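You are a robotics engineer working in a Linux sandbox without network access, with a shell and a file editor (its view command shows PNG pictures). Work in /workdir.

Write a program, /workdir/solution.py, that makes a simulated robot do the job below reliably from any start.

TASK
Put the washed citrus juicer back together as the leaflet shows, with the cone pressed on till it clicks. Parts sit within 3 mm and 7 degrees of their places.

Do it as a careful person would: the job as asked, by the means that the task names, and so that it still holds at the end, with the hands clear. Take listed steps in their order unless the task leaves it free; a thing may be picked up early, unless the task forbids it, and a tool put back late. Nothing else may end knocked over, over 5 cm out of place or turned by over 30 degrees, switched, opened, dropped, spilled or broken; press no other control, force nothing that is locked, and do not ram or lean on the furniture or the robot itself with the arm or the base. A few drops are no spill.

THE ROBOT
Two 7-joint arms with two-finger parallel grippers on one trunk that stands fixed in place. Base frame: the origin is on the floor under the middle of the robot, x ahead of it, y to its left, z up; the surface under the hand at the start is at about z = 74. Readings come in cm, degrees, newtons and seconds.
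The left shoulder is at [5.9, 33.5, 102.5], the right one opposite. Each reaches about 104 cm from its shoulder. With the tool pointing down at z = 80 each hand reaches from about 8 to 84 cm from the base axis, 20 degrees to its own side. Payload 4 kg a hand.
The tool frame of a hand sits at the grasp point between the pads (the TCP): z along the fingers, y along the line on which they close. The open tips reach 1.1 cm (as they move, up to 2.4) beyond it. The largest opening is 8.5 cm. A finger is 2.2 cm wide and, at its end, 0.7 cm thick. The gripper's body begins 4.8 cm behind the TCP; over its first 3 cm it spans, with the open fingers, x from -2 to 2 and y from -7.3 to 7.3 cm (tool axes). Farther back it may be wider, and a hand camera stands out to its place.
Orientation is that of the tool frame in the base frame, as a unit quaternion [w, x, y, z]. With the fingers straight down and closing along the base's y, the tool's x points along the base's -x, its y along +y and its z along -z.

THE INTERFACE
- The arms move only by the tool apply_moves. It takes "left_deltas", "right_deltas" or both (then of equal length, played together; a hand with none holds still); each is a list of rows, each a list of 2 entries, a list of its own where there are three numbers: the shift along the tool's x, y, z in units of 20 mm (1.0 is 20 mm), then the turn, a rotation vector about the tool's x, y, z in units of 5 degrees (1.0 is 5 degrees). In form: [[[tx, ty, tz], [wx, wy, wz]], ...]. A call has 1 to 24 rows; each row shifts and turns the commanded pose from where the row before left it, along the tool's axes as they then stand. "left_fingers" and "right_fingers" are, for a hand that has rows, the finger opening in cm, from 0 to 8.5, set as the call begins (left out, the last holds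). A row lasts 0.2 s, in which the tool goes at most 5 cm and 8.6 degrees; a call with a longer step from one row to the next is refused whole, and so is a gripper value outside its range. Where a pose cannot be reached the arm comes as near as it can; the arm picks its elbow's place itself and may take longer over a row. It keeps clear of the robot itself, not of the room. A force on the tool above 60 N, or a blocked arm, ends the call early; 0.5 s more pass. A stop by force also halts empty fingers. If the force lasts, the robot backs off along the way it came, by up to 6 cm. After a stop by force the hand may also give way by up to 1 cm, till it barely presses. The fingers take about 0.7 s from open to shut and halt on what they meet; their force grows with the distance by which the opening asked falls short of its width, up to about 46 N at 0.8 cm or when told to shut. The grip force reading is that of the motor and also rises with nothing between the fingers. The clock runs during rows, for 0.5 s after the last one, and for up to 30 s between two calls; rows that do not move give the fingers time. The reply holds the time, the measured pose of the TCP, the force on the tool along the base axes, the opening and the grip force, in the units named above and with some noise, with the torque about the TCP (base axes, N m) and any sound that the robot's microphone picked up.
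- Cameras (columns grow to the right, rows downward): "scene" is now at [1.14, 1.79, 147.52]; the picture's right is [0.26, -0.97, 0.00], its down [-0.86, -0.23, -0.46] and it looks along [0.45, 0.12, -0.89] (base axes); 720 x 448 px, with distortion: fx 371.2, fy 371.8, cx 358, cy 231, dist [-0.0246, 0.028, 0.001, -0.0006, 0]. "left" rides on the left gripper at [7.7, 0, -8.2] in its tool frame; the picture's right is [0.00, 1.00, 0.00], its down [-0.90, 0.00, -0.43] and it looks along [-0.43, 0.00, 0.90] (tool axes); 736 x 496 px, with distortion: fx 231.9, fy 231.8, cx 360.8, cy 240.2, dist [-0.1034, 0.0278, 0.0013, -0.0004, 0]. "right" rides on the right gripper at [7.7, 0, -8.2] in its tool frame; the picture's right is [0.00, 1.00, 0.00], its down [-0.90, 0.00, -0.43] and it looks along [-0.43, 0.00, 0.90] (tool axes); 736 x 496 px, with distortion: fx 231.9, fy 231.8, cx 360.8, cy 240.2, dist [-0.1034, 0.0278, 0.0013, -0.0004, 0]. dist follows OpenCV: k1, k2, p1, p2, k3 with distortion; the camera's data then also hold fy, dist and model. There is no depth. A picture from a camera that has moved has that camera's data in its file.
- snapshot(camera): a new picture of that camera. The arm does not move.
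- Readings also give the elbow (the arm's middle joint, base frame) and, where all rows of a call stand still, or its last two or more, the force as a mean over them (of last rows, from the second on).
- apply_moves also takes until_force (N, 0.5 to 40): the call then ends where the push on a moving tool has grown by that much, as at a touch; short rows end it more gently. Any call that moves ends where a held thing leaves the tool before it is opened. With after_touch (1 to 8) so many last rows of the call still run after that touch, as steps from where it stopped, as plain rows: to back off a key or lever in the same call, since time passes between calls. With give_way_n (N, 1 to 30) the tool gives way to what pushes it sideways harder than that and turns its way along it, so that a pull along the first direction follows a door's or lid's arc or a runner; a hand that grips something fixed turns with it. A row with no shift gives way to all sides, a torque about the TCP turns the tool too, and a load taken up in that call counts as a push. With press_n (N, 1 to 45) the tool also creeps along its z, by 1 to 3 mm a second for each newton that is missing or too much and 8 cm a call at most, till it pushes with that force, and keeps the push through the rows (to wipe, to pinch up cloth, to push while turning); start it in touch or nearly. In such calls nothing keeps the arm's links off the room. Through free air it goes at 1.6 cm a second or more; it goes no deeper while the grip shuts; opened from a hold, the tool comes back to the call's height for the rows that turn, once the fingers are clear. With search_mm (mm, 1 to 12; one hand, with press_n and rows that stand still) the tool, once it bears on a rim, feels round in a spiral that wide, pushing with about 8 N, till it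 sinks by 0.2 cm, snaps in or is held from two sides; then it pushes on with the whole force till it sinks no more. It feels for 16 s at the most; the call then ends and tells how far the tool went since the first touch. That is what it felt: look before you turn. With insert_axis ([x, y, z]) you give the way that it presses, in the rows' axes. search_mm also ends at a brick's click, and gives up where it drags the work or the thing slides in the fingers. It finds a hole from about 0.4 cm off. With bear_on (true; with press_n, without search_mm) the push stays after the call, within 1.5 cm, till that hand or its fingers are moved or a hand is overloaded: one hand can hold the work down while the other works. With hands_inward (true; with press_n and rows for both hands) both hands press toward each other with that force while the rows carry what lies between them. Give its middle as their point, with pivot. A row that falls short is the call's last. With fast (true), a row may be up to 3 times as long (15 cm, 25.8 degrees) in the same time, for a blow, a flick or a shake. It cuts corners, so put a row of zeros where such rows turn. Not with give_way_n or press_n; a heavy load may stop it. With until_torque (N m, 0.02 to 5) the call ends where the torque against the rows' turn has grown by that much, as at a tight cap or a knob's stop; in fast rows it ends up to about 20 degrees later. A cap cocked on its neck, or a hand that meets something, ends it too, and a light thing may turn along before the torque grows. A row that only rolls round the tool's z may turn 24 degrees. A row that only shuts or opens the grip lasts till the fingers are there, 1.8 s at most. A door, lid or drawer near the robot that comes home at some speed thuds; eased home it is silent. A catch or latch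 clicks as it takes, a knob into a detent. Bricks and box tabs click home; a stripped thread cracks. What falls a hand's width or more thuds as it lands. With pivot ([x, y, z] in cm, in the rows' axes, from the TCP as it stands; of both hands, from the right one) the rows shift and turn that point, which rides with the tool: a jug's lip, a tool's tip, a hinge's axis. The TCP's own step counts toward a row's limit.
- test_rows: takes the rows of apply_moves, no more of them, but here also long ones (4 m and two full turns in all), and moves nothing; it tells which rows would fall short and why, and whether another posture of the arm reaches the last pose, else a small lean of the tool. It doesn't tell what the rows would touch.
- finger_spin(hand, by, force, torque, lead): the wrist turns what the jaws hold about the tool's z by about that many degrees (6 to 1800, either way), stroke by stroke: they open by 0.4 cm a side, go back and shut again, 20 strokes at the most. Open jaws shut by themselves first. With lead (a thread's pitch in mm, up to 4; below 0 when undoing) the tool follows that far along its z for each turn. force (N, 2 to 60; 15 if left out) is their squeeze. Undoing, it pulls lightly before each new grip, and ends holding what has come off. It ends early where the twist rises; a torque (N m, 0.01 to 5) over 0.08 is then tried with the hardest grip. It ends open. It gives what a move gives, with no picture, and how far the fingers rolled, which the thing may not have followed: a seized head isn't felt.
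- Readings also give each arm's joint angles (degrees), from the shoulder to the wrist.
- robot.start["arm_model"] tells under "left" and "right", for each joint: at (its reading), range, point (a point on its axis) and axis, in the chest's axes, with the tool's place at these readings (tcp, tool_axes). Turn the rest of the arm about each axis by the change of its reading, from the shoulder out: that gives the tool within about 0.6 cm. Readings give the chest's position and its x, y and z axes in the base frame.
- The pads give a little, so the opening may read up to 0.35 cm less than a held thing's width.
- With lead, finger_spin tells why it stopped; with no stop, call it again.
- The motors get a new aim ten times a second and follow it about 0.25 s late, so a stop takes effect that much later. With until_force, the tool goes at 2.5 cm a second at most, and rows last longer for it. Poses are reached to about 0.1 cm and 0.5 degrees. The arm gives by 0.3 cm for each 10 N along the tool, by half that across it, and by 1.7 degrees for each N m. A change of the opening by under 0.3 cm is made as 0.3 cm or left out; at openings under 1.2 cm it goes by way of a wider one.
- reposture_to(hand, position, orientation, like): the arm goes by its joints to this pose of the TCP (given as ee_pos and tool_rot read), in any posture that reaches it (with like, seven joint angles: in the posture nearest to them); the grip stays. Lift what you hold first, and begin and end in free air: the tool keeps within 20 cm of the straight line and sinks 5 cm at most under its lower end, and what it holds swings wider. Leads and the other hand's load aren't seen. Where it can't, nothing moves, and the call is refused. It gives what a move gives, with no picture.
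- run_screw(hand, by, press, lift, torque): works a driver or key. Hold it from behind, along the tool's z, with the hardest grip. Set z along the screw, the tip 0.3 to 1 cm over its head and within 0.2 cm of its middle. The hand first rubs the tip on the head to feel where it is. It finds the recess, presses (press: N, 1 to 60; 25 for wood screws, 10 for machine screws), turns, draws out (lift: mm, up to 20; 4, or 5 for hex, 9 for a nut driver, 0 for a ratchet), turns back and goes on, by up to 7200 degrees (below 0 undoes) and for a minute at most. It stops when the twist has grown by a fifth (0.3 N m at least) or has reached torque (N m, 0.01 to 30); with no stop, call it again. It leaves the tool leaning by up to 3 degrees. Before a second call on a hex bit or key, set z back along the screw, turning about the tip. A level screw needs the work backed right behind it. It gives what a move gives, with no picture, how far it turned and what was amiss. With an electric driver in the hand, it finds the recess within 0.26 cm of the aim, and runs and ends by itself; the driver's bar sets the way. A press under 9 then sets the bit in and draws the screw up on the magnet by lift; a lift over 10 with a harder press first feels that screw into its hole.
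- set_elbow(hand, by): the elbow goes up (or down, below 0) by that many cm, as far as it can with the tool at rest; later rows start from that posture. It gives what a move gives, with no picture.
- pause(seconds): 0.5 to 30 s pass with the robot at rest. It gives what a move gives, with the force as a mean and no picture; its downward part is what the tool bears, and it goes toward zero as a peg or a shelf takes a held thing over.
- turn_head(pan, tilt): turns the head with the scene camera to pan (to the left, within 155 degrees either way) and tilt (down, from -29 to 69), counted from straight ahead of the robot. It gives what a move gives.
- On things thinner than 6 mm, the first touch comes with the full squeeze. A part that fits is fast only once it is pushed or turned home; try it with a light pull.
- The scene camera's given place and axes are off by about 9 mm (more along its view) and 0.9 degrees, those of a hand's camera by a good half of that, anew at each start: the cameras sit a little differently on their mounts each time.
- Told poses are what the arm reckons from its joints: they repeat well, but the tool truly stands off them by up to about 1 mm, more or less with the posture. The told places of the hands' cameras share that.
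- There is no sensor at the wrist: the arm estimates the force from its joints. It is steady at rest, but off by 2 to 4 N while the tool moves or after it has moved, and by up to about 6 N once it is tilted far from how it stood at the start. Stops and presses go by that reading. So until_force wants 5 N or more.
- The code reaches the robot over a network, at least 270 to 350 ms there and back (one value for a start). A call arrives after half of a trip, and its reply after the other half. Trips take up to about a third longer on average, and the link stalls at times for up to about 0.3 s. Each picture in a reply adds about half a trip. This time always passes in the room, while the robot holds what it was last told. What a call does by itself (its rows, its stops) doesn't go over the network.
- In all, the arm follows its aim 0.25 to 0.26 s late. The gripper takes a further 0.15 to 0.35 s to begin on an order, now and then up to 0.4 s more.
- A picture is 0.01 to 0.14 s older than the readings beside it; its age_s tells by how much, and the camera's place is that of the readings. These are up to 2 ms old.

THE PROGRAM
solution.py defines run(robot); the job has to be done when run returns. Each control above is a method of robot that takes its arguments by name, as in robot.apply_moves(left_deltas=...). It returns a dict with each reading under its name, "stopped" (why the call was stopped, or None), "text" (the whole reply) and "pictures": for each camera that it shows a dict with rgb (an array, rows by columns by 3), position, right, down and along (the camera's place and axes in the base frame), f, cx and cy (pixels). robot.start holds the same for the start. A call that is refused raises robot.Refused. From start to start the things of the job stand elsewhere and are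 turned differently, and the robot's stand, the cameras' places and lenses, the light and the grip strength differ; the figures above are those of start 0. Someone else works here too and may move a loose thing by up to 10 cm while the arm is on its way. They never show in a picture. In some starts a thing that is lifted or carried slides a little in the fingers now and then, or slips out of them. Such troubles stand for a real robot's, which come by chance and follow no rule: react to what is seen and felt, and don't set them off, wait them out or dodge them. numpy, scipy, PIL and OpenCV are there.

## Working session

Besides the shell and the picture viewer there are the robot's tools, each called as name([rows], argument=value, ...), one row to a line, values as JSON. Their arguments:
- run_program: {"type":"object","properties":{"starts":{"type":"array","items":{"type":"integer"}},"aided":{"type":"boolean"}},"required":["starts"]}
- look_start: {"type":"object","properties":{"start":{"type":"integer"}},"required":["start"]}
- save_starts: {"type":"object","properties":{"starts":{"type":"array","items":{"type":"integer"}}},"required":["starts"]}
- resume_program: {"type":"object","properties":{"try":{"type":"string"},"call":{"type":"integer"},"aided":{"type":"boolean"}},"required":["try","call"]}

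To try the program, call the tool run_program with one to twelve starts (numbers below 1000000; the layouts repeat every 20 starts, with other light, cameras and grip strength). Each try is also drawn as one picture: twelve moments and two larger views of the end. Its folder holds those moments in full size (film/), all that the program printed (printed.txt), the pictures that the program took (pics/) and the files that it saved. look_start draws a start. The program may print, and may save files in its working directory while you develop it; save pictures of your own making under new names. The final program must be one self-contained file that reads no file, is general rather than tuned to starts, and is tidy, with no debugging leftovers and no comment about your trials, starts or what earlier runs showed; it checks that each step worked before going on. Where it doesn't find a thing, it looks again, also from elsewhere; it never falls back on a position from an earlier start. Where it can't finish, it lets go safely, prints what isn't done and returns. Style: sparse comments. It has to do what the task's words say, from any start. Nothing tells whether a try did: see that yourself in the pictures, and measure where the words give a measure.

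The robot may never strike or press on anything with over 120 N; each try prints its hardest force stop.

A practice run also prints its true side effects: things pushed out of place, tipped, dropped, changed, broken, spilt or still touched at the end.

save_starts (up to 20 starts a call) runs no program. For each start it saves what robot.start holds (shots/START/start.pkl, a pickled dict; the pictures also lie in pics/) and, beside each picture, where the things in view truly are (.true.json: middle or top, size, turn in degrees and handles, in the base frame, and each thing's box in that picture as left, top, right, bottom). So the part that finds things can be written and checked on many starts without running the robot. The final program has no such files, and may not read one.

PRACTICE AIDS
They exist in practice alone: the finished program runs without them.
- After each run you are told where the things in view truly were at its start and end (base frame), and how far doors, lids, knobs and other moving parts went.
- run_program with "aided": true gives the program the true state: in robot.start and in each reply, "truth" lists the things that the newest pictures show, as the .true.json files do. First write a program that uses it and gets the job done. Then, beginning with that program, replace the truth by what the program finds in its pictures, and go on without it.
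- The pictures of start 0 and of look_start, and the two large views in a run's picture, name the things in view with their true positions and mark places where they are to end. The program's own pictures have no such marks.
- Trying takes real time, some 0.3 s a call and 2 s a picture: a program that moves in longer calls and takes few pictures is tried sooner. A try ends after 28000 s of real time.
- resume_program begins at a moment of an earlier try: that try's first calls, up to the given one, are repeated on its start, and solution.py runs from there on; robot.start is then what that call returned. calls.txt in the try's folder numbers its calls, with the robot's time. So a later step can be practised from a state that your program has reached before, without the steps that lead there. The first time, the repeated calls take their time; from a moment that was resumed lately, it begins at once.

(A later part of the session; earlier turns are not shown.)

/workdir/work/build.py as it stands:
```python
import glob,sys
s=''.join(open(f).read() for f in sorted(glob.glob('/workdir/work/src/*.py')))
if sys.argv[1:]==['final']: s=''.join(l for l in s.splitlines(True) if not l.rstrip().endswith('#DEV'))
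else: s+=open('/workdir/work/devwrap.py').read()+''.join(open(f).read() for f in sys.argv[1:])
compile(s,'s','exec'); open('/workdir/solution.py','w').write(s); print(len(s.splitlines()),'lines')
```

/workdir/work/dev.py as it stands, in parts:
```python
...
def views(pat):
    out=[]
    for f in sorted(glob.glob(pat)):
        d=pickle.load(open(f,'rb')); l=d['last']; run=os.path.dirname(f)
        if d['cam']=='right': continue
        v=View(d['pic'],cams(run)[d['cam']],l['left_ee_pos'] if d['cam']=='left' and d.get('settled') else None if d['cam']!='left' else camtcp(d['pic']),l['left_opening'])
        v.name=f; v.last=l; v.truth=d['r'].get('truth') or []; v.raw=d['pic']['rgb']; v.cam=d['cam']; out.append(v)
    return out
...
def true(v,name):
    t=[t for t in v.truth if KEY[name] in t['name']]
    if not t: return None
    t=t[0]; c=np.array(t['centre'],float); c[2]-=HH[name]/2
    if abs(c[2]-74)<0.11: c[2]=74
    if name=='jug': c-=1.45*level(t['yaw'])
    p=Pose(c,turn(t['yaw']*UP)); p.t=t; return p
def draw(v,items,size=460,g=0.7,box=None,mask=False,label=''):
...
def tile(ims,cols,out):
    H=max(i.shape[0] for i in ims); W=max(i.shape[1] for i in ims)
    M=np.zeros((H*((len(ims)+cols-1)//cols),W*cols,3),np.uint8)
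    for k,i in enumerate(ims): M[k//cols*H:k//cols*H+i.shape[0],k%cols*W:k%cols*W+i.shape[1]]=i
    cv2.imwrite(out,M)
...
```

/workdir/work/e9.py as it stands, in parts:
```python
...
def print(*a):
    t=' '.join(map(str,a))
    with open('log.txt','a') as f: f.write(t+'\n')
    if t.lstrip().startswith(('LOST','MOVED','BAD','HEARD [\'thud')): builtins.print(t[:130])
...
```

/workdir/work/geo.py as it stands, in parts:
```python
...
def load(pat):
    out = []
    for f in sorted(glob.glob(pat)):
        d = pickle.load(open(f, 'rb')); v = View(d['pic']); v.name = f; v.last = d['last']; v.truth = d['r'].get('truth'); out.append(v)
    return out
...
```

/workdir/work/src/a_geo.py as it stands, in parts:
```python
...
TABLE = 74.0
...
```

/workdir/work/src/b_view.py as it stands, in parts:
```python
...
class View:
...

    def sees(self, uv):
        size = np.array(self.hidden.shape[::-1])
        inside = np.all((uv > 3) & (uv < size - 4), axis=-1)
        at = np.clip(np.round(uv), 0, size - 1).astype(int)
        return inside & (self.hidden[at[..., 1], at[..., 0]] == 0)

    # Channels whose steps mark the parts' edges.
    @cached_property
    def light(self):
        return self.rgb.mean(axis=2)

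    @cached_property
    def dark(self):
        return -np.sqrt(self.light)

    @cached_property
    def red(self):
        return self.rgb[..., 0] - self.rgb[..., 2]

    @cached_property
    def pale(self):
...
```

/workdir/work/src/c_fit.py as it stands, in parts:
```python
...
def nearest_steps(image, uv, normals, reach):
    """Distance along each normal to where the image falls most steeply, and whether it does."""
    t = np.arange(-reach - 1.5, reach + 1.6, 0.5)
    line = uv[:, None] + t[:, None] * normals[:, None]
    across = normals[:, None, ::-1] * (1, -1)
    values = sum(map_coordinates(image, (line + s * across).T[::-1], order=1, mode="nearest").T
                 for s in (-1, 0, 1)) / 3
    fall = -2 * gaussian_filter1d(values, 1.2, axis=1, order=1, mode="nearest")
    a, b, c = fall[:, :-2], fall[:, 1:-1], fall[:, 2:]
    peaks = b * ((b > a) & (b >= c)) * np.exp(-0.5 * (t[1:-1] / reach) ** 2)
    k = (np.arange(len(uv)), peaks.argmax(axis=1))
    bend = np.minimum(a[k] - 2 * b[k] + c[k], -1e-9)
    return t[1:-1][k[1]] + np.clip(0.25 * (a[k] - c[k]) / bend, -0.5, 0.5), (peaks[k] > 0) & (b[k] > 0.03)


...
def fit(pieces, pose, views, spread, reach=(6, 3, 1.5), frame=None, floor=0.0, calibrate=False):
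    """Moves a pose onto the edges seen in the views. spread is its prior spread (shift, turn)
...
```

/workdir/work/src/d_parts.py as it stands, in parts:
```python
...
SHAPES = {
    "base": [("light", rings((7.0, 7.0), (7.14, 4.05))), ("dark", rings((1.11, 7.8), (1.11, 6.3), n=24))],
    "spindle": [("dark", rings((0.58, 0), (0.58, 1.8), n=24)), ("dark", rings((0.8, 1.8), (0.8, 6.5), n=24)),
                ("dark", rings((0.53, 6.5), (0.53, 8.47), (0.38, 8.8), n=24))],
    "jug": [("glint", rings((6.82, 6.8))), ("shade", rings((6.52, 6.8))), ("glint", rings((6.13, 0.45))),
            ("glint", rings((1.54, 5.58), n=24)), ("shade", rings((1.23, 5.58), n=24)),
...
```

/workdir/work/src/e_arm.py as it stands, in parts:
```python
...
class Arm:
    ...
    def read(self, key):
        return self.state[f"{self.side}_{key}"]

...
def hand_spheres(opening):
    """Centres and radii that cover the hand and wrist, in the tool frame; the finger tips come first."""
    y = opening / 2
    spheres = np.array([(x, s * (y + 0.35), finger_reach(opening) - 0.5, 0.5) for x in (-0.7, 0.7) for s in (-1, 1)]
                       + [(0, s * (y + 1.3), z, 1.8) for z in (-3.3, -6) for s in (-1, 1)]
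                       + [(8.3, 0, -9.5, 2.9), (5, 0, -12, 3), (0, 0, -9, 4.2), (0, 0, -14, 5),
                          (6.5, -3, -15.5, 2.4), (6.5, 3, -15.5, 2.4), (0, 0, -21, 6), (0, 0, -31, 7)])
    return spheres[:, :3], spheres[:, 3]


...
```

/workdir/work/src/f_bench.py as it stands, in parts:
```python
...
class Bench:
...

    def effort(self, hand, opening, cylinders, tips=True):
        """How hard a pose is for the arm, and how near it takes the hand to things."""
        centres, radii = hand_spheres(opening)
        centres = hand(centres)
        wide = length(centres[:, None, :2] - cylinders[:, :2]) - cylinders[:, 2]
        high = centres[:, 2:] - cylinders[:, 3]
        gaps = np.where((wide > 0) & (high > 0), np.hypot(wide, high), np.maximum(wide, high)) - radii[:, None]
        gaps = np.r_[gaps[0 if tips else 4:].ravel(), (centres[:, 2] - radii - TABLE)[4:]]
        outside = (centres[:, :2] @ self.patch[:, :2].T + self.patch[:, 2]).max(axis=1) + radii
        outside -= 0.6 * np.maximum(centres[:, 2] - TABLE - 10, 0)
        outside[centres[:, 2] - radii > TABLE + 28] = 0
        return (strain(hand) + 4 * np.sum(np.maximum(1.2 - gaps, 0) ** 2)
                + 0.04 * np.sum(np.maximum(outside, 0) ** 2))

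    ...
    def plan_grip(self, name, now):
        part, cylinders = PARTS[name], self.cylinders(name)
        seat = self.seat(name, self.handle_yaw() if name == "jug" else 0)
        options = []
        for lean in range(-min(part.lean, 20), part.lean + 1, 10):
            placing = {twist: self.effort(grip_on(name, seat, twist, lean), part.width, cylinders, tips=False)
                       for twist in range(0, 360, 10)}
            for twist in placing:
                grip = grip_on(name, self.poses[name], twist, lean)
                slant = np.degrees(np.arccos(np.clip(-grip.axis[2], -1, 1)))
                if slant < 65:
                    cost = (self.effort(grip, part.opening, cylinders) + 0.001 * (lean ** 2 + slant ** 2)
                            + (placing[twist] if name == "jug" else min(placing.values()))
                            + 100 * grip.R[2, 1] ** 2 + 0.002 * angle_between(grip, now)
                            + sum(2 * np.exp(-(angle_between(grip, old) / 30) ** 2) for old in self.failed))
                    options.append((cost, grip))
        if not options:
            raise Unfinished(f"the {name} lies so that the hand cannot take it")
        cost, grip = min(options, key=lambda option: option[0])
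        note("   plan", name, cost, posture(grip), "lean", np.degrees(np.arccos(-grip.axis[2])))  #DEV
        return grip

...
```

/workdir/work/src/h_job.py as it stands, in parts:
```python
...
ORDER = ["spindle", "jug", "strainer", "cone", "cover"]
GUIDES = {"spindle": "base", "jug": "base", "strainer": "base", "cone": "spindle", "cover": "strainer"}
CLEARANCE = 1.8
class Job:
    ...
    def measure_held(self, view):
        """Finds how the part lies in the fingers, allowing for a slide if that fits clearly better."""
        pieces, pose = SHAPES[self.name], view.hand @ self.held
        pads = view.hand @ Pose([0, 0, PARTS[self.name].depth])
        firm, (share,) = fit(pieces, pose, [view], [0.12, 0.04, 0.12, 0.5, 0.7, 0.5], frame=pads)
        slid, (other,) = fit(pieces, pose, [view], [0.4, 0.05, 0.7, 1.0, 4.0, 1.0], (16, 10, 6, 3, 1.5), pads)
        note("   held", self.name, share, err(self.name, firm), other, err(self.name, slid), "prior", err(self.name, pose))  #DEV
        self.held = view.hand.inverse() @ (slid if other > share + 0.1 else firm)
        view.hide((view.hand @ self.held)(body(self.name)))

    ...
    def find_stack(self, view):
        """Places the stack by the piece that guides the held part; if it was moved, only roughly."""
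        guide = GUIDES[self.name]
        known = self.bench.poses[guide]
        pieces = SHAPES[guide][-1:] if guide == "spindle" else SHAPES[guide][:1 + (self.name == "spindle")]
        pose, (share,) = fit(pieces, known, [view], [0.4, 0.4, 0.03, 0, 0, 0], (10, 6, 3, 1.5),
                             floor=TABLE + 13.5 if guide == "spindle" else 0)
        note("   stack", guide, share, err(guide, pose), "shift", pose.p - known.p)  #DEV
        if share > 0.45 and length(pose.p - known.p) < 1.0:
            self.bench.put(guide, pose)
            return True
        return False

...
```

```bash
cd /workdir; cut -c1-200 runs/012_start0/log.txt; python - <<'E'
import pickle,json,glob
for s in range(20):
    st=pickle.load(open(f'shots/{s}/start.pkl','rb'))
    T=json.load(open(glob.glob(f'shots/{s}/pics/*scene.true.json')[0]))
    T=T if isinstance(T,list) else T.get('things',T)
    print(s,[st[k] for k in st if k.startswith('head')],st['chest position'],st['left_ee_pos'],st['right_ee_pos'],[t['foot_top_z'][0] for t in T if 'motor' in t['name']])
E
```

```text
  1  11.4 survey base 0.97 e[1.04 0.30 0.00]t0.0/0
  1  11.4 survey spindle 0.70 e[0.57 -0.08 0.00]t0.0/0
  1  11.4 survey jug 0.99 e[1.20 0.04 0.00]t0.0/0
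  1  11.4 survey strainer 1.00 e[0.77 0.21 0.00]t0.0/0
  1  11.4 survey cone 0.96 e[0.75 0.22 0.00]t0.0/0
  1  11.4 survey cover 0.64 e[2.26 0.29 0.05]t0.0/0
  2  16.9    spot base 0.87 e[-0.61 -0.28 0.00]t0.0/0
  3  21.3    spot base 0.89 e[0.23 -0.61 0.00]t0.0/0
  4  25.7    spot base 1.01 e[0.69 0.33 0.00]t0.0/0
  5  29.9    spot base 1.01 e[-0.20 0.68 0.00]t0.0/0
  5  29.9 calibrated [0.01 0.48 0.11 -0.49 0.25 -0.31] [0.97 0.96 0.89 0.97] e[-0.01 0.00 0.00]t0.0/0
  5  29.9    spot spindle 0.96 e[0.03 -0.19 0.00]t0.0/0
  5  29.9    spot strainer 1.01 e[-0.15 -0.04 0.00]t0.0/0
  5  29.9    spot cover 0.73 e[0.31 -0.24 0.05]t0.0/0
  5  29.9    spot spindle 0.45 e[0.82 -1.44 0.00]t0.0/0
  5  29.9    spot strainer 1.00 e[-0.15 -0.06 0.00]t0.0/0
  5  29.9    spot strainer 0.99 e[-0.16 -0.06 0.00]t0.0/0
  5  29.9    spot cover 0.72 e[0.15 -0.26 0.05]t0.0/0
  5  29.9    spot spindle 0.63 e[0.20 -0.18 0.00]t0.0/0
  5  29.9    spot cover 0.51 e[0.21 -0.36 0.05]t0.0/0
  5  29.9    plan spindle 1.00 [-6.76 35.91 52.96 199.34] lean 20.00
  6  37.4    spot spindle 1.02 e[0.02 0.06 0.00]t0.0/0
  6  37.4    plan spindle 0.85 [-9.26 36.42 53.95 193.96] lean 20.00
  7  44.4    track spindle 0.67 e[0.07 0.02 0.02]t0.0/0
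  8  49.5    track spindle 0.69 e[-0.01 -0.02 -0.06]t0.1/0
  8  51.8    shut spindle 1.68
  9  56.5    held spindle 0.80 e[-0.16 -0.02 0.08]t0.5/0 0.79 e[-0.17 -0.02 0.01]t1.2/0 prior e[0.00 0.03 0.08]t0.1/0
  9  56.5    stack base 0.80 e[0.06 0.06 0.03]t0.0/0 shift [0.07 0.06 0.03]
  9  58.8    trim [-0.01 0.23]
  9  60.1    trim [-0.02 -0.04]
  9  63.6    sink True 0.05 [-0.14 -0.03] [-0.60 -1.60 0.90]
 10  71.3 check spindle 0.81 [-0.16 0.06 0.04] 0.47 e[-0.08 -0.02 0.04]t0.5/0
 10  71.3    plan jug 4.76 [-46.05 64.28 65.33 238.33] lean 20.00
 11  75.1    spot jug 0.65 e[-0.10 -0.02 0.00]t0.0/0
 11  75.1    plan jug 4.73 [-46.92 63.34 64.00 239.14] lean 20.00
 12  82.7    track jug 0.82 e[-0.08 -0.03 -0.03]t0.3/0
 13  87.8    track jug 0.73 e[-0.08 -0.09 -0.03]t0.5/0
 13  90.1    shut jug 3.08
 13  91.9 DROPPED jug [39.14 -16.55 87.84] 
 13  94.7    plan jug 4.73 [-47.00 63.75 64.96 237.62] lean 20.00
 14  97.8    spot jug 0.69 e[-0.08 -0.05 0.00]t0.0/0
 14  97.8    plan jug 4.71 [-46.38 63.50 65.83 234.07] lean 20.00
 15 105.2    track jug 0.84 e[-0.08 -0.11 -0.04]t0.3/0
 16 110.4    track jug 0.71 e[-0.03 -0.14 -0.06]t0.4/0
 16 112.7    shut jug 3.08
 17 119.3    held jug 0.67 e[0.05 -0.06 0.01]t0.3/0 0.67 e[0.06 -0.06 0.01]t0.3/0 prior e[0.00 -0.06 0.01]t0.1/0
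 17 119.3    stack base 1.00 e[-0.02 0.12 0.01]t0.0/0 shift [-0.08 0.16 0.01]
 17 122.7    trim [-0.04 -0.06]
 17 123.9    trim [0.02 0.02]
 17 131.0    sink True 0.01 [-0.02 -0.09] [0.60 -0.90 1.40]
 18 135.7 check jug 0.54 [-0.01 -0.02 0.06] 0.44 e[-0.04 -0.08 0.05]t0.4/0
 18 135.7    plan strainer 0.05 [-5.11 37.67 34.62 185.11] lean 0.00
 19 139.6    spot strainer 1.04 e[-0.13 0.02 0.00]t0.0/0
 19 139.6    spot cone 0.91 e[-0.23 0.05 0.00]t0.0/0
 19 139.6    plan strainer 0.01 [-4.99 37.68 34.63 184.99] lean 0.00
 20 147.4    track strainer 0.96 e[-0.11 -0.05 -0.02]t0.7/0
 21 152.3    track strainer 0.92 e[-0.10 -0.05 0.02]t0.6/0
 21 154.4    shut strainer 0.36
 22 159.6    held strainer 0.79 e[-0.07 0.01 0.01]t0.6/1 0.80 e[-0.07 0.01 0.01]t0.7/1 prior e[-0.09 0.05 0.05]t0.3/1
 22 159.6    stack base 0.91 e[-0.05 0.00 -0.01]t0.0/0 shift [-0.03 -0.12 -0.01]
 22 163.0    trim [-0.19 -0.02]
 22 164.2    trim [0.09 -0.07]
 22 168.8    sink True -0.08 [0.02 -0.04] [-0.10 -0.50 -1.20]
 23 173.1 check strainer 0.87 [0.05 -0.05 -0.01] 0.77 e[-0.09 -0.06 -0.01]t0.8/0
 23 173.1    plan cone 1.08 [24.19 43.33 36.12 95.81] lean 0.00
 24 177.2    spot cone 1.02 e[-0.11 -0.10 0.00]t0.0/0
 24 177.2    plan cone 0.95 [23.96 43.38 36.16 96.04] lean 0.00
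 25 185.5    track cone 0.81 e[-0.04 -0.13 0.03]t0.2/0
 26 190.4    track cone 0.59 e[-0.09 -0.13 -0.01]t0.3/0
 26 193.0    shut cone 5.60
 27 199.4    held cone 0.49 e[0.04 -0.11 0.07]t0.3/0 0.56 e[0.12 -0.24 0.20]t3.7/0 prior e[0.04 -0.11 0.04]t0.2/0
 27 199.4    stack spindle 0.24 e[-0.04 0.05 0.00]t0.0/0 shift [0.01 0.05 0.00]
 27 199.4    spot strainer 0.76 e[-0.05 -0.04 0.00]t0.0/0
 27 199.4 MOVED stack
 28 201.7    held cone 0.41 e[0.04 -0.04 0.05]t0.5/0 0.54 e[0.13 -0.20 0.20]t4.1/0 prior e[0.05 -0.05 0.05]t0.3/0
 28 201.7    stack spindle 0.24 e[-0.02 0.04 0.00]t0.0/0 shift [-0.06 0.09 0.00]
 28 201.7    spot strainer 0.75 e[-0.05 -0.02 0.00]t0.0/0
 28 201.7 MOVED stack
 28 201.7 SEARCH strainer
 30 209.0    held cone 0.37 e[0.03 -0.26 0.23]t0.2/4 0.37 e[0.02 -0.28 0.26]t0.6/4 prior e[0.05 -0.25 0.21]t0.1/4
 30 209.0    stack spindle 0.20 e[0.66 -0.43 -0.00]t0.0/0 shift [-0.27 -0.64 -0.00]
 30 209.0    spot strainer 0.75 e[-0.05 -0.03 0.00]t0.0/0
 30 209.0 MOVED stack
 31 211.3    held cone 0.31 e[-0.02 -0.30 0.31]t0.3/4 0.29 e[0.07 -0.53 -0.12]t3.1/4 prior e[-0.02 -0.26 0.28]t0.2/4
 31 211.3    stack spindle 0.48 e[-0.02 0.02 0.00]t0.0/0 shift [-0.07 0.04 0.00]
 31 213.9    trim [-0.02 0.05]
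 31 215.2    trim [-0.02 0.05]
 31 218.9    sink True 0.30 [0.04 0.07] [2.50 -0.30 1.40]
 32 223.5 check cone 0.36 [0.04 -0.11 0.19] 1.17 e[-0.04 -0.05 0.19]t1.2/0
 32 231.7    press [0.07 -0.02 -0.03] [1.80 -0.60 9.00] 
 32 233.2    press [0.17 -0.02 -0.03] [1.60 0.20 14.50] 
 32 234.8    press [0.13 -0.03 -0.04] [1.30 0.30 19.90] 
 32 236.4    press [0.16 -0.12 -0.08] [1.80 1.10 26.90] 
 32 238.0    press [0.19 -0.05 -0.08] [1.90 0.50 30.60] 
 32 239.7    heard snap
 32 239.7    press [0.13 0.01 -0.17] [1.40 0.70 35.90] snap
 32 241.8    plan cover 0.03 [-35.07 60.59 56.55 185.07] lean 0.00
 33 244.3    spot cover 0.37 e[0.04 -0.01 0.05]t0.0/0
 33 244.3    plan cover 0.01 [-34.89 60.25 56.24 184.89] lean 0.00
 34 250.5    track cover 0.80 e[-0.02 -0.05 0.10]t0.7/0
 35 255.5    track cover 0.83 e[0.01 -0.08 0.17]t0.8/0
 35 257.8    shut cover 2.37
 35 259.7 DROPPED cover [54.58 -0.28 91.21] snap
 35 262.6    plan cover 0.01 [-34.76 60.19 56.18 184.76] lean 0.00
 36 266.0 SEARCH cover
 37 269.6    plan cover 0.09 [-37.68 60.02 56.03 127.68] lean 0.00
 38 273.6    spot cover 0.53 e[0.03 0.04 0.05]t0.0/0
 38 273.6    plan cover 0.09 [-39.09 58.49 54.69 129.09] lean 0.00
 39 279.9    track cover 0.67 e[-0.02 0.03 0.02]t0.9/0
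 40 284.9    track cover 0.73 e[-0.03 -0.04 0.10]t1.1/0
 40 287.1    shut cover 2.37
 41 293.8    held cover 0.61 e[-0.01 0.05 0.00]t0.2/2 0.61 e[-0.00 0.05 0.01]t0.5/2 prior e[-0.07 0.02 -0.02]t0.4/2
 41 293.8    stack strainer 0.99 e[-0.07 -0.03 0.01]t0.0/0 shift [0.05 0.05 0.01]
 41 297.1    trim [0.05 -0.04]
 41 298.5    trim [-0.05 0.03]
 41 303.4    sink True 0.09 [0.14 -0.01] [1.50 1.10 1.10]
 42 307.9 check cover 0.61 [0.03 -0.54 0.29] 3.50 e[0.02 -0.34 0.33]t3.5/0
 42 310.5 end cpu 17.52 calls 163.00
0 [[14.9, 62.4]] [0.0, 0.01, 102.49] [48.71, 24.07, 101.3] [42.69, -17.01, 107.67] [74.0]
1 [[8.7, 66.8]] [-0.0, 0.01, 102.47] [43.35, 32.94, 105.06] [44.53, -11.26, 106.8] [74.0]
2 [[5.1, 62.9]] [0.0, -0.01, 102.48] [41.89, 18.93, 110.78] [42.98, -16.3, 110.13] [74.0]
3 [[2.2, 58.9]] [-0.0, -0.0, 102.49] [46.59, 28.11, 101.81] [49.42, -22.58, 103.18] [74.0]
4 [[13.3, 60.3]] [-0.01, 0.0, 102.5] [41.22, 20.22, 107.63] [41.99, -18.72, 106.89] [74.0]
5 [[12.8, 60.6]] [-0.01, 0.01, 102.48] [49.03, 23.32, 105.61] [42.47, -17.65, 108.21] [74.0]
6 [[-0.1, 62.0]] [0.01, -0.01, 102.49] [51.36, 17.75, 103.53] [42.6, -17.31, 106.99] [74.0]
7 [[14.6, 66.6]] [-0.01, -0.01, 102.48] [51.2, 18.17, 100.87] [49.46, -22.49, 100.92] [74.0]
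8 [[16.7, 62.0]] [-0.0, -0.01, 102.48] [41.97, 18.69, 109.2] [44.65, -11.1, 110.08] [74.0]
9 [[25.9, 62.7]] [-0.01, -0.01, 102.47] [41.49, 19.78, 108.97] [44.55, -11.43, 110.84] [74.0]
10 [[28.3, 55.2]] [0.0, -0.0, 102.49] [50.98, 36.49, 109.36] [52.5, -14.24, 102.84] [74.0]
11 [[4.5, 58.6]] [-0.0, -0.0, 102.48] [43.19, 15.89, 107.9] [48.93, -23.64, 100.67] [74.0]
12 [[11.0, 59.2]] [0.0, -0.0, 102.46] [46.54, 28.02, 107.19] [42.3, -17.94, 110.94] [74.0]
13 [[14.6, 62.6]] [0.01, 0.01, 102.48] [50.52, 20.12, 105.11] [43.7, -14.37, 109.94] [74.0]
14 [[4.9, 59.6]] [-0.0, 0.0, 102.48] [44.67, 10.94, 105.83] [46.19, -28.63, 106.09] [74.0]
15 [[15.5, 60.3]] [0.0, -0.01, 102.49] [47.76, 25.96, 101.55] [44.63, -11.05, 107.21] [74.0]
16 [[18.4, 61.8]] [0.01, 0.01, 102.5] [41.5, 19.75, 110.81] [44.51, -11.49, 105.67] [74.0]
17 [[32.4, 61.8]] [-0.0, -0.0, 102.49] [49.1, 30.65, 105.84] [52.64, -13.39, 100.98] [74.0]
18 [[11.8, 56.9]] [0.01, -0.0, 102.49] [49.4, 22.53, 102.48] [43.34, -15.43, 106.74] [74.0]
19 [[15.3, 61.7]] [-0.0, -0.0, 102.47] [51.2, 18.24, 101.68] [49.56, -22.38, 101.72] [74.0]
```

View /workdir/runs/012_start0/film.png

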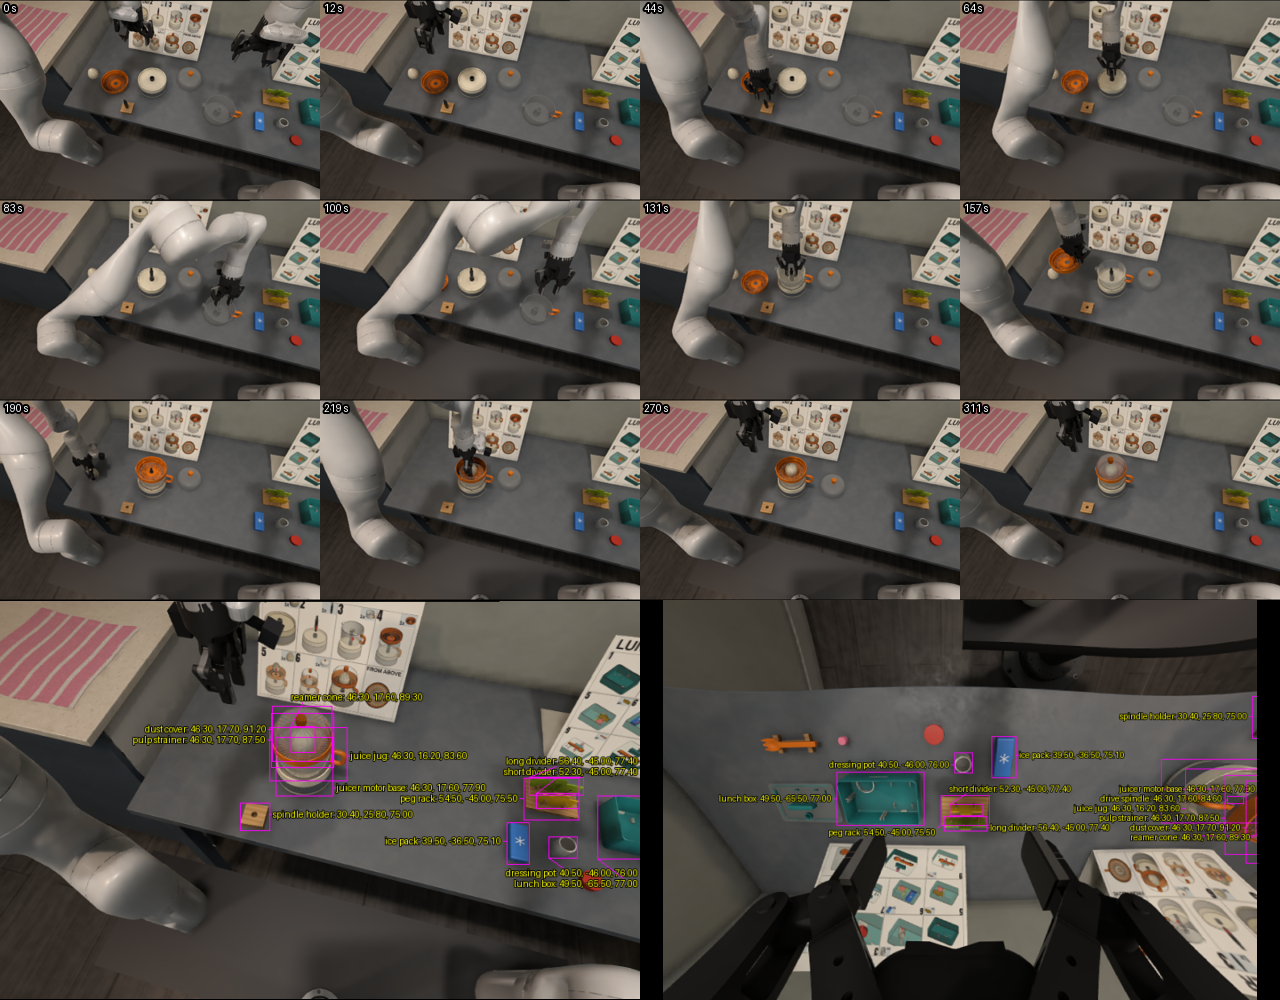

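```bash
cd /workdir; sed -i '1a def note(*a): pass' work/dev.py; cat > work/u1.py <<'E'
exec(open('/workdir/work/dev.py').read())
ims=[]
for v in views('runs/012_start0/snap_2[678]*')+views('runs/012_start0/snap_3[012]*'):
    it=[(SHAPES['cone'],true(v,'cone'))]
    if '26' not in v.name and '32' not in v.name: it.append((SHAPES['spindle'][-1:],true(v,'spindle')))
    ims.append(draw(v,it,mask=True,size=520))
tile(ims,3,'work/a.png')
E
python work/u1.py
```

```text
(no output)
```

View /workdir/work/a.png

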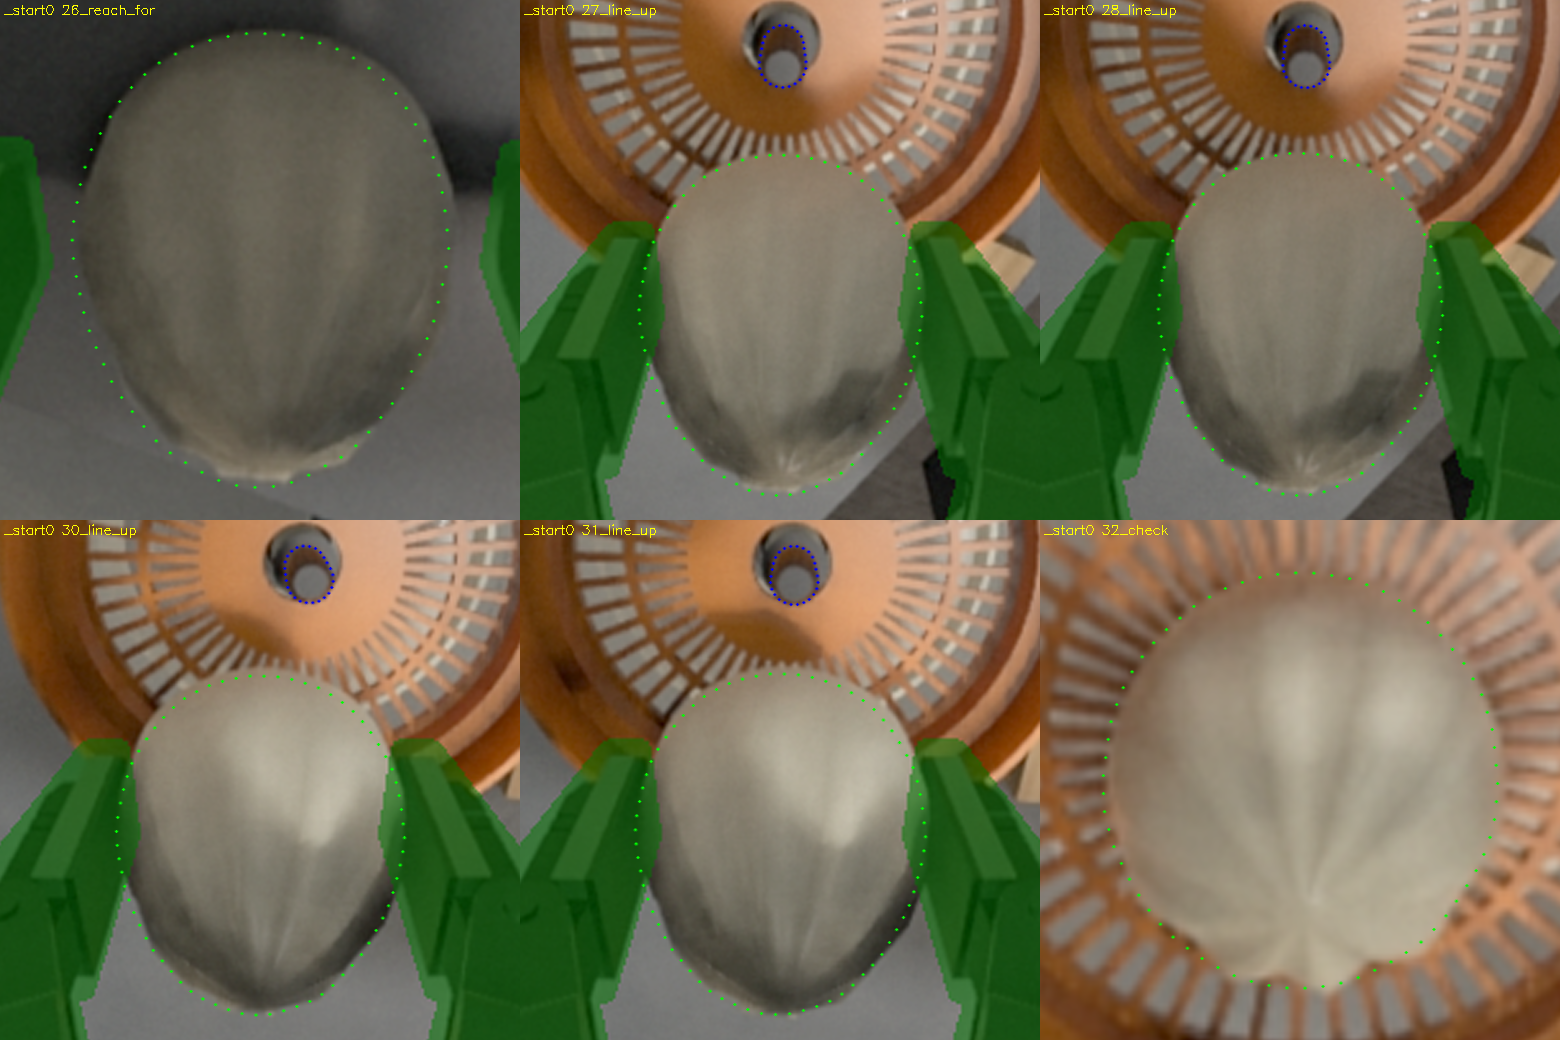

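```bash
cd /workdir; cat > work/ed.py <<'E'
S='/workdir/work/src/'
def sub(f,a,b):
    import glob
    f=glob.glob(S+f+'*')[0]; s=open(f).read(); assert s.count(a)==1,(f,a,s.count(a)); open(f,'w').write(s.replace(a,b))
E
python - <<'E'
exec(open('/workdir/work/ed.py').read())
sub('c','''    """Distance along each normal to where the image falls most steeply, and whether it does."""''','''    """Distance along each normal to where the image falls most steeply, and whether it does.
    In an image of several layers a change either way counts."""''')
sub('c','''    values = sum(map_coordinates(image, (line + s * across).T[::-1], order=1, mode="nearest").T
                 for s in (-1, 0, 1)) / 3
    fall = -2 * gaussian_filter1d(values, 1.2, axis=1, order=1, mode="nearest")
''','''    values = [sum(map_coordinates(layer, (line + s * across).T[::-1], order=1, mode="nearest").T
                  for s in (-1, 0, 1)) / 3 for layer in image.reshape(-1, *image.shape[-2:])]
    fall = -2 * gaussian_filter1d(values, 1.2, axis=2, order=1, mode="nearest")
    fall = fall[0] if len(fall) == 1 else np.linalg.norm(fall, axis=0)
''')
sub('b','''    @cached_property
    def glint(self):''','''    @cached_property
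    def either(self):
        return np.array([2 * self.red, self.light])

    @cached_property
    def glint(self):''')
sub('f','gaps[0 if tips else 4:]','gaps[0 if fingers else 8:]')
sub('f','cylinders, tips=True)','cylinders, fingers=True)')
import glob
for f in glob.glob(S+'[fh]*'):
    s=open(f).read(); open(f,'w').write(s.replace('tips=False','fingers=False'))
sub('e','the finger tips come first','four tips, then four knuckles first')
sub('h','"cone": "spindle", "cover"','"cone": "strainer", "cover"')
sub('h','''        pieces = SHAPES[guide][-1:] if guide == "spindle" else SHAPES[guide][:1 + (self.name == "spindle")]
        pose, (share,) = fit(pieces, known, [view], [0.4, 0.4, 0.03, 0, 0, 0], (10, 6, 3, 1.5),
                             floor=TABLE + 13.5 if guide == "spindle" else 0)
''','''        pieces = SHAPES[guide] if self.name in ("spindle", "cone") else SHAPES[guide][:1]
        pose, (share,) = fit(pieces, known, [view], [0.4, 0.4, 0.03, 0, 0, 0], (10, 6, 3, 1.5))
''')
sub('h','''        pieces, pose = SHAPES[self.name], view.hand @ self.held
''','''        pieces, pose = SHAPES[self.name], view.hand @ self.held
        if self.name == "cone":
            pieces = [("either", points) for _, points in pieces]
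''')
E
python work/build.py
```

```text
1054 lines
```

run_program(starts=[1,2,6,7,8,10], aided=true)

```text
start 1: the program ran to its end; ended at 373 s after 192 calls; force stops 0; side effects: none; picture: runs/013_start1/film.png
truly, at the start (base frame, cm): juicer motor base middle [46.7, 21.8, 77.9], turned 7.0 degrees; drive spindle middle [28.4, 36.6, 78.8], turned -87.0 degrees; juice jug middle [30.4, -15.1, 77.4], turned -100.0 degrees; pulp strainer middle [47.2, 42.0, 75.5], turned 51.0 degrees; dust cover middle [47.5, -1.4, 77.8], turned 0.0 degrees; reamer cone middle [31.2, 49.1, 76.6], turned -153.0 degrees; spindle holder middle [28.4, 36.6, 75.0], turned -87.0 degrees; ice pack middle [34.5, -36.5, 75.1], turned -90.0 degrees; leaflet middle [73.0, 12.5, 87.3], turned -87.0 degrees; short divider middle [47.3, -45.0, 77.4], turned -90.0 degrees
truly, at the end (base frame, cm): juicer motor base middle [53.0, 14.4, 77.9], turned 6.0 degrees; drive spindle middle [53.0, 14.4, 84.6], turned 7.0 degrees; juice jug middle [53.2, 13.1, 83.6], turned -80.0 degrees; pulp strainer middle [53.0, 14.3, 87.5], turned 53.0 degrees; dust cover middle [53.0, 14.3, 91.2], turned 0.0 degrees; reamer cone middle [53.0, 14.4, 89.3], turned -155.0 degrees; dressing pot middle [35.5, -46.0, 76.0], turned -90.0 degrees; short divider middle [47.3, -45.0, 77.4], turned -90.0 degrees; long divider middle [51.4, -45.0, 77.4], turned -90.0 degrees; ice pack middle [34.5, -36.5, 75.1], turned -90.0 degrees; spindle holder middle [28.4, 36.6, 75.0], turned -87.0 degrees; peg rack middle [49.5, -45.0, 75.5], turned -90.0 degrees; lunch box middle [44.5, -65.5, 77.0], turned -90.0 degrees
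DROPPED jug [30.67 -13.66 89.12] 
DROPPED strainer [46.02 26.08 95.07] thud
DROPPED strainer [41.79 34.60 87.49] thud

start 2: the program ran to its end; ended at 263 s after 135 calls; force stops 0; side effects: none; picture: runs/013_start2/film.png
truly, at the start (base frame, cm): juicer motor base middle [51.0, 19.6, 77.9], turned -79.0 degrees; drive spindle middle [26.2, 29.0, 78.8], turned -117.0 degrees; juice jug middle [32.8, -10.7, 77.4], turned 168.0 degrees; pulp strainer middle [57.9, 40.4, 75.5], turned 3.0 degrees; dust cover middle [52.6, -7.0, 77.8], turned -180.0 degrees; reamer cone middle [34.1, 43.1, 76.6], turned -108.0 degrees; spindle holder middle [26.2, 29.0, 75.0], turned -117.0 degrees; ice pack middle [34.5, -36.5, 75.1], turned -90.0 degrees; leaflet middle [72.6, 8.2, 87.3], turned -90.0 degrees; short divider middle [47.3, -45.0, 77.4], turned -90.0 degrees; long divider middle [51.4, -45.0, 77.4], turned -90.0 degrees
truly, at the end (base frame, cm): juicer motor base middle [51.0, 19.6, 77.9], turned -80.0 degrees; drive spindle middle [51.0, 19.6, 84.6], turned -140.0 degrees; juice jug middle [51.0, 18.3, 83.6], turned -91.0 degrees; pulp strainer middle [51.0, 19.5, 87.5], turned 3.0 degrees; dust cover middle [51.1, 19.5, 91.2], turned -179.0 degrees; reamer cone middle [51.0, 19.6, 89.3], turned -109.0 degrees; dressing pot middle [35.5, -46.0, 76.0], turned -90.0 degrees; short divider middle [47.3, -45.0, 77.4], turned -90.0 degrees; long divider middle [51.4, -45.0, 77.4], turned -90.0 degrees; ice pack middle [34.5, -36.5, 75.1], turned -90.0 degrees; spindle holder middle [26.2, 29.0, 75.0], turned -117.0 degrees; peg rack middle [49.5, -45.0, 75.5], turned -90.0 degrees; lunch box middle [44.5, -65.5, 77.0], turned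 -90.0 degrees

start 6: the program ran to its end; ended at 317 s after 166 calls; force stops 0; side effects: none; picture: runs/013_start6/film.png
truly, at the start (base frame, cm): juicer motor base middle [49.2, 11.5, 77.9], turned -180.0 degrees; drive spindle middle [28.4, 17.5, 78.8], turned -76.0 degrees; juice jug middle [28.3, -17.7, 77.4], turned -87.0 degrees; pulp strainer middle [44.1, 32.3, 75.5], turned 160.0 degrees; dust cover middle [47.1, -12.6, 77.8], turned 26.0 degrees; reamer cone middle [26.7, 32.7, 76.6], turned 57.0 degrees; leaflet middle [71.6, -2.7, 87.3], turned -88.0 degrees; spindle holder middle [28.4, 17.5, 75.0], turned -76.0 degrees; ice pack middle [34.5, -46.5, 75.1], turned -90.0 degrees
truly, at the end (base frame, cm): juicer motor base middle [49.3, 11.5, 77.9], turned -175.0 degrees; drive spindle middle [49.3, 11.5, 84.6], turned -53.0 degrees; juice jug middle [49.4, 10.1, 83.6], turned -91.0 degrees; pulp strainer middle [49.6, 11.4, 87.5], turned 162.0 degrees; dust cover middle [49.6, 11.4, 91.2], turned 26.0 degrees; reamer cone middle [49.4, 11.5, 89.3], turned 57.0 degrees; ice pack middle [34.5, -46.5, 75.1], turned -90.0 degrees; dressing pot middle [35.5, -56.0, 76.0], turned -90.0 degrees; short divider middle [47.3, -55.0, 77.4], turned -90.0 degrees; long divider middle [51.4, -55.0, 77.4], turned -90.0 degrees; spindle holder middle [28.4, 17.5, 75.0], turned -76.0 degrees; peg rack middle [49.5, -55.0, 75.5], turned -90.0 degrees; lunch box middle [44.5, -75.5, 77.0], turned -90.0 degrees
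DROPPED jug [28.55 -16.56 86.99] 
AGAIN strainer
solution.py:653: RuntimeWarning: invalid value encountered in arccos
  note("   plan", name, cost, posture(grip), "lean", np.degrees(np.arccos(-grip.axis[2])))  #DEV
SEARCH cover

start 7: the program ran to its end; ended at 270 s after 135 calls; force stops 0; side effects: none; picture: runs/013_start7/film.png
truly, at the start (base frame, cm): juicer motor base middle [47.2, 14.6, 77.9], turned 9.0 degrees; drive spindle middle [27.3, 16.1, 78.8], turned -63.0 degrees; juice jug middle [32.4, -14.2, 77.4], turned 104.0 degrees; pulp strainer middle [43.0, 38.7, 75.5], turned 9.0 degrees; dust cover middle [55.4, -8.0, 77.8], turned -92.0 degrees; reamer cone middle [26.4, 43.2, 76.6], turned 124.0 degrees; leaflet middle [74.6, 21.9, 87.3], turned -89.0 degrees; spindle holder middle [27.3, 16.1, 75.0], turned -63.0 degrees; ice pack middle [34.5, -41.5, 75.1], turned -90.0 degrees; short divider middle [47.3, -50.0, 77.4], turned -90.0 degrees; long divider middle [51.4, -50.0, 77.4], turned -90.0 degrees; peg rack middle [49.5, -50.0, 75.5], turned -90.0 degrees; dressing pot middle [35.5, -51.0, 76.0], turned -90.0 degrees
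truly, at the end (base frame, cm): juicer motor base middle [53.6, 13.6, 77.9], turned 11.0 degrees; drive spindle middle [53.6, 13.6, 84.6], turned -49.0 degrees; juice jug middle [53.6, 12.2, 83.6], turned -90.0 degrees; pulp strainer middle [53.7, 13.6, 87.5], turned 9.0 degrees; dust cover middle [53.7, 13.5, 91.2], turned -92.0 degrees; reamer cone middle [53.6, 13.6, 89.3], turned 124.0 degrees; dressing pot middle [35.5, -51.0, 76.0], turned -90.0 degrees; short divider middle [47.3, -50.0, 77.4], turned -90.0 degrees; ice pack middle [34.5, -41.5, 75.1], turned -90.0 degrees; long divider middle [51.4, -50.0, 77.4], turned -90.0 degrees; peg rack middle [49.5, -50.0, 75.5], turned -90.0 degrees; spindle holder middle [27.3, 16.1, 75.0], turned -63.0 degrees; lunch box middle [44.5, -70.5, 77.0], turned -90.0 degrees
MOVED base

start 8: the program ran to its end; ended at 245 s after 129 calls; force stops 0; side effects: none; picture: runs/013_start8/film.png
truly, at the start (base frame, cm): juicer motor base middle [47.7, 16.9, 77.9], turned -90.0 degrees; drive spindle middle [35.7, 28.2, 78.8], turned -95.0 degrees; juice jug middle [34.2, -7.6, 77.4], turned -80.0 degrees; pulp strainer middle [42.6, 43.3, 75.5], turned -36.0 degrees; dust cover middle [54.4, -15.6, 77.8], turned -160.0 degrees; reamer cone middle [28.8, 13.9, 76.6], turned -38.0 degrees; spindle holder middle [35.7, 28.2, 75.0], turned -95.0 degrees; leaflet middle [67.9, 21.1, 87.3], turned -87.0 degrees; ice pack middle [34.5, -36.5, 75.1], turned -90.0 degrees
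truly, at the end (base frame, cm): juicer motor base middle [47.7, 17.1, 77.9], turned -93.0 degrees; drive spindle middle [47.7, 17.1, 84.6], turned -92.0 degrees; juice jug middle [47.8, 15.7, 83.6], turned -90.0 degrees; pulp strainer middle [47.9, 17.2, 87.5], turned -105.0 degrees; dust cover middle [48.0, 17.2, 91.2], turned -150.0 degrees; reamer cone middle [47.7, 17.1, 89.3], turned -37.0 degrees; dressing pot middle [35.5, -46.0, 76.0], turned -90.0 degrees; short divider middle [47.3, -45.0, 77.4], turned -90.0 degrees; spindle holder middle [35.7, 28.2, 75.0], turned -95.0 degrees; long divider middle [51.4, -45.0, 77.4], turned -90.0 degrees; ice pack middle [34.5, -36.5, 75.1], turned -90.0 degrees; peg rack middle [49.5, -45.0, 75.5], turned -90.0 degrees; lunch box middle [44.5, -65.5, 77.0], turned -90.0 degrees; leaflet middle [67.9, 21.1, 87.3], turned -87.0 degrees
solution.py:653: RuntimeWarning: invalid value encountered in arccos
  note("   plan", name, cost, posture(grip), "lean", np.degrees(np.arccos(-grip.axis[2])))  #DEV
MOVED stack
MOVED stack
SEARCH base

start 10: the program ran to its end; ended at 328 s after 172 calls; force stops 0; side effects: none; picture: runs/013_start10/film.png
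truly, at the start (base frame, cm): juicer motor base middle [52.0, 20.0, 77.9], turned -113.0 degrees; drive spindle middle [37.0, 24.3, 78.8], turned -58.0 degrees; juice jug middle [36.8, -2.6, 77.4], turned -111.0 degrees; pulp strainer middle [54.4, 39.3, 75.5], turned 173.0 degrees; dust cover middle [57.9, -10.1, 77.8], turned -90.0 degrees; reamer cone middle [31.7, 34.8, 76.6], turned 51.0 degrees; spindle holder middle [37.0, 24.3, 75.0], turned -58.0 degrees; ice pack middle [39.5, -41.5, 75.1], turned -90.0 degrees; leaflet middle [79.0, 13.3, 87.3], turned -98.0 degrees; short divider middle [52.3, -50.0, 77.4], turned -90.0 degrees; long divider middle [56.4, -50.0, 77.4], turned -90.0 degrees
truly, at the end (base frame, cm): juicer motor base middle [52.4, 20.0, 77.9], turned -119.0 degrees; drive spindle middle [52.4, 20.0, 84.6], turned -119.0 degrees; juice jug middle [52.3, 18.8, 83.6], turned -91.0 degrees; pulp strainer middle [52.4, 20.0, 87.5], turned 173.0 degrees; dust cover middle [52.5, 20.0, 91.2], turned -70.0 degrees; reamer cone middle [52.4, 20.0, 89.3], turned 51.0 degrees; dressing pot middle [40.5, -51.0, 76.0], turned -90.0 degrees; spindle holder middle [37.0, 24.3, 75.0], turned -58.0 degrees; ice pack middle [39.5, -41.5, 75.1], turned -90.0 degrees; short divider middle [52.3, -50.0, 77.4], turned -90.0 degrees; long divider middle [56.4, -50.0, 77.4], turned -90.0 degrees; peg rack middle [54.5, -50.0, 75.5], turned -90.0 degrees; lunch box middle [49.5, -70.5, 77.0], turned -90.0 degrees
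MISSED spindle the spindle did not go down to its seat
TOUCHED strainer [-0.07 0.06 2.57]
AGAIN strainer
```

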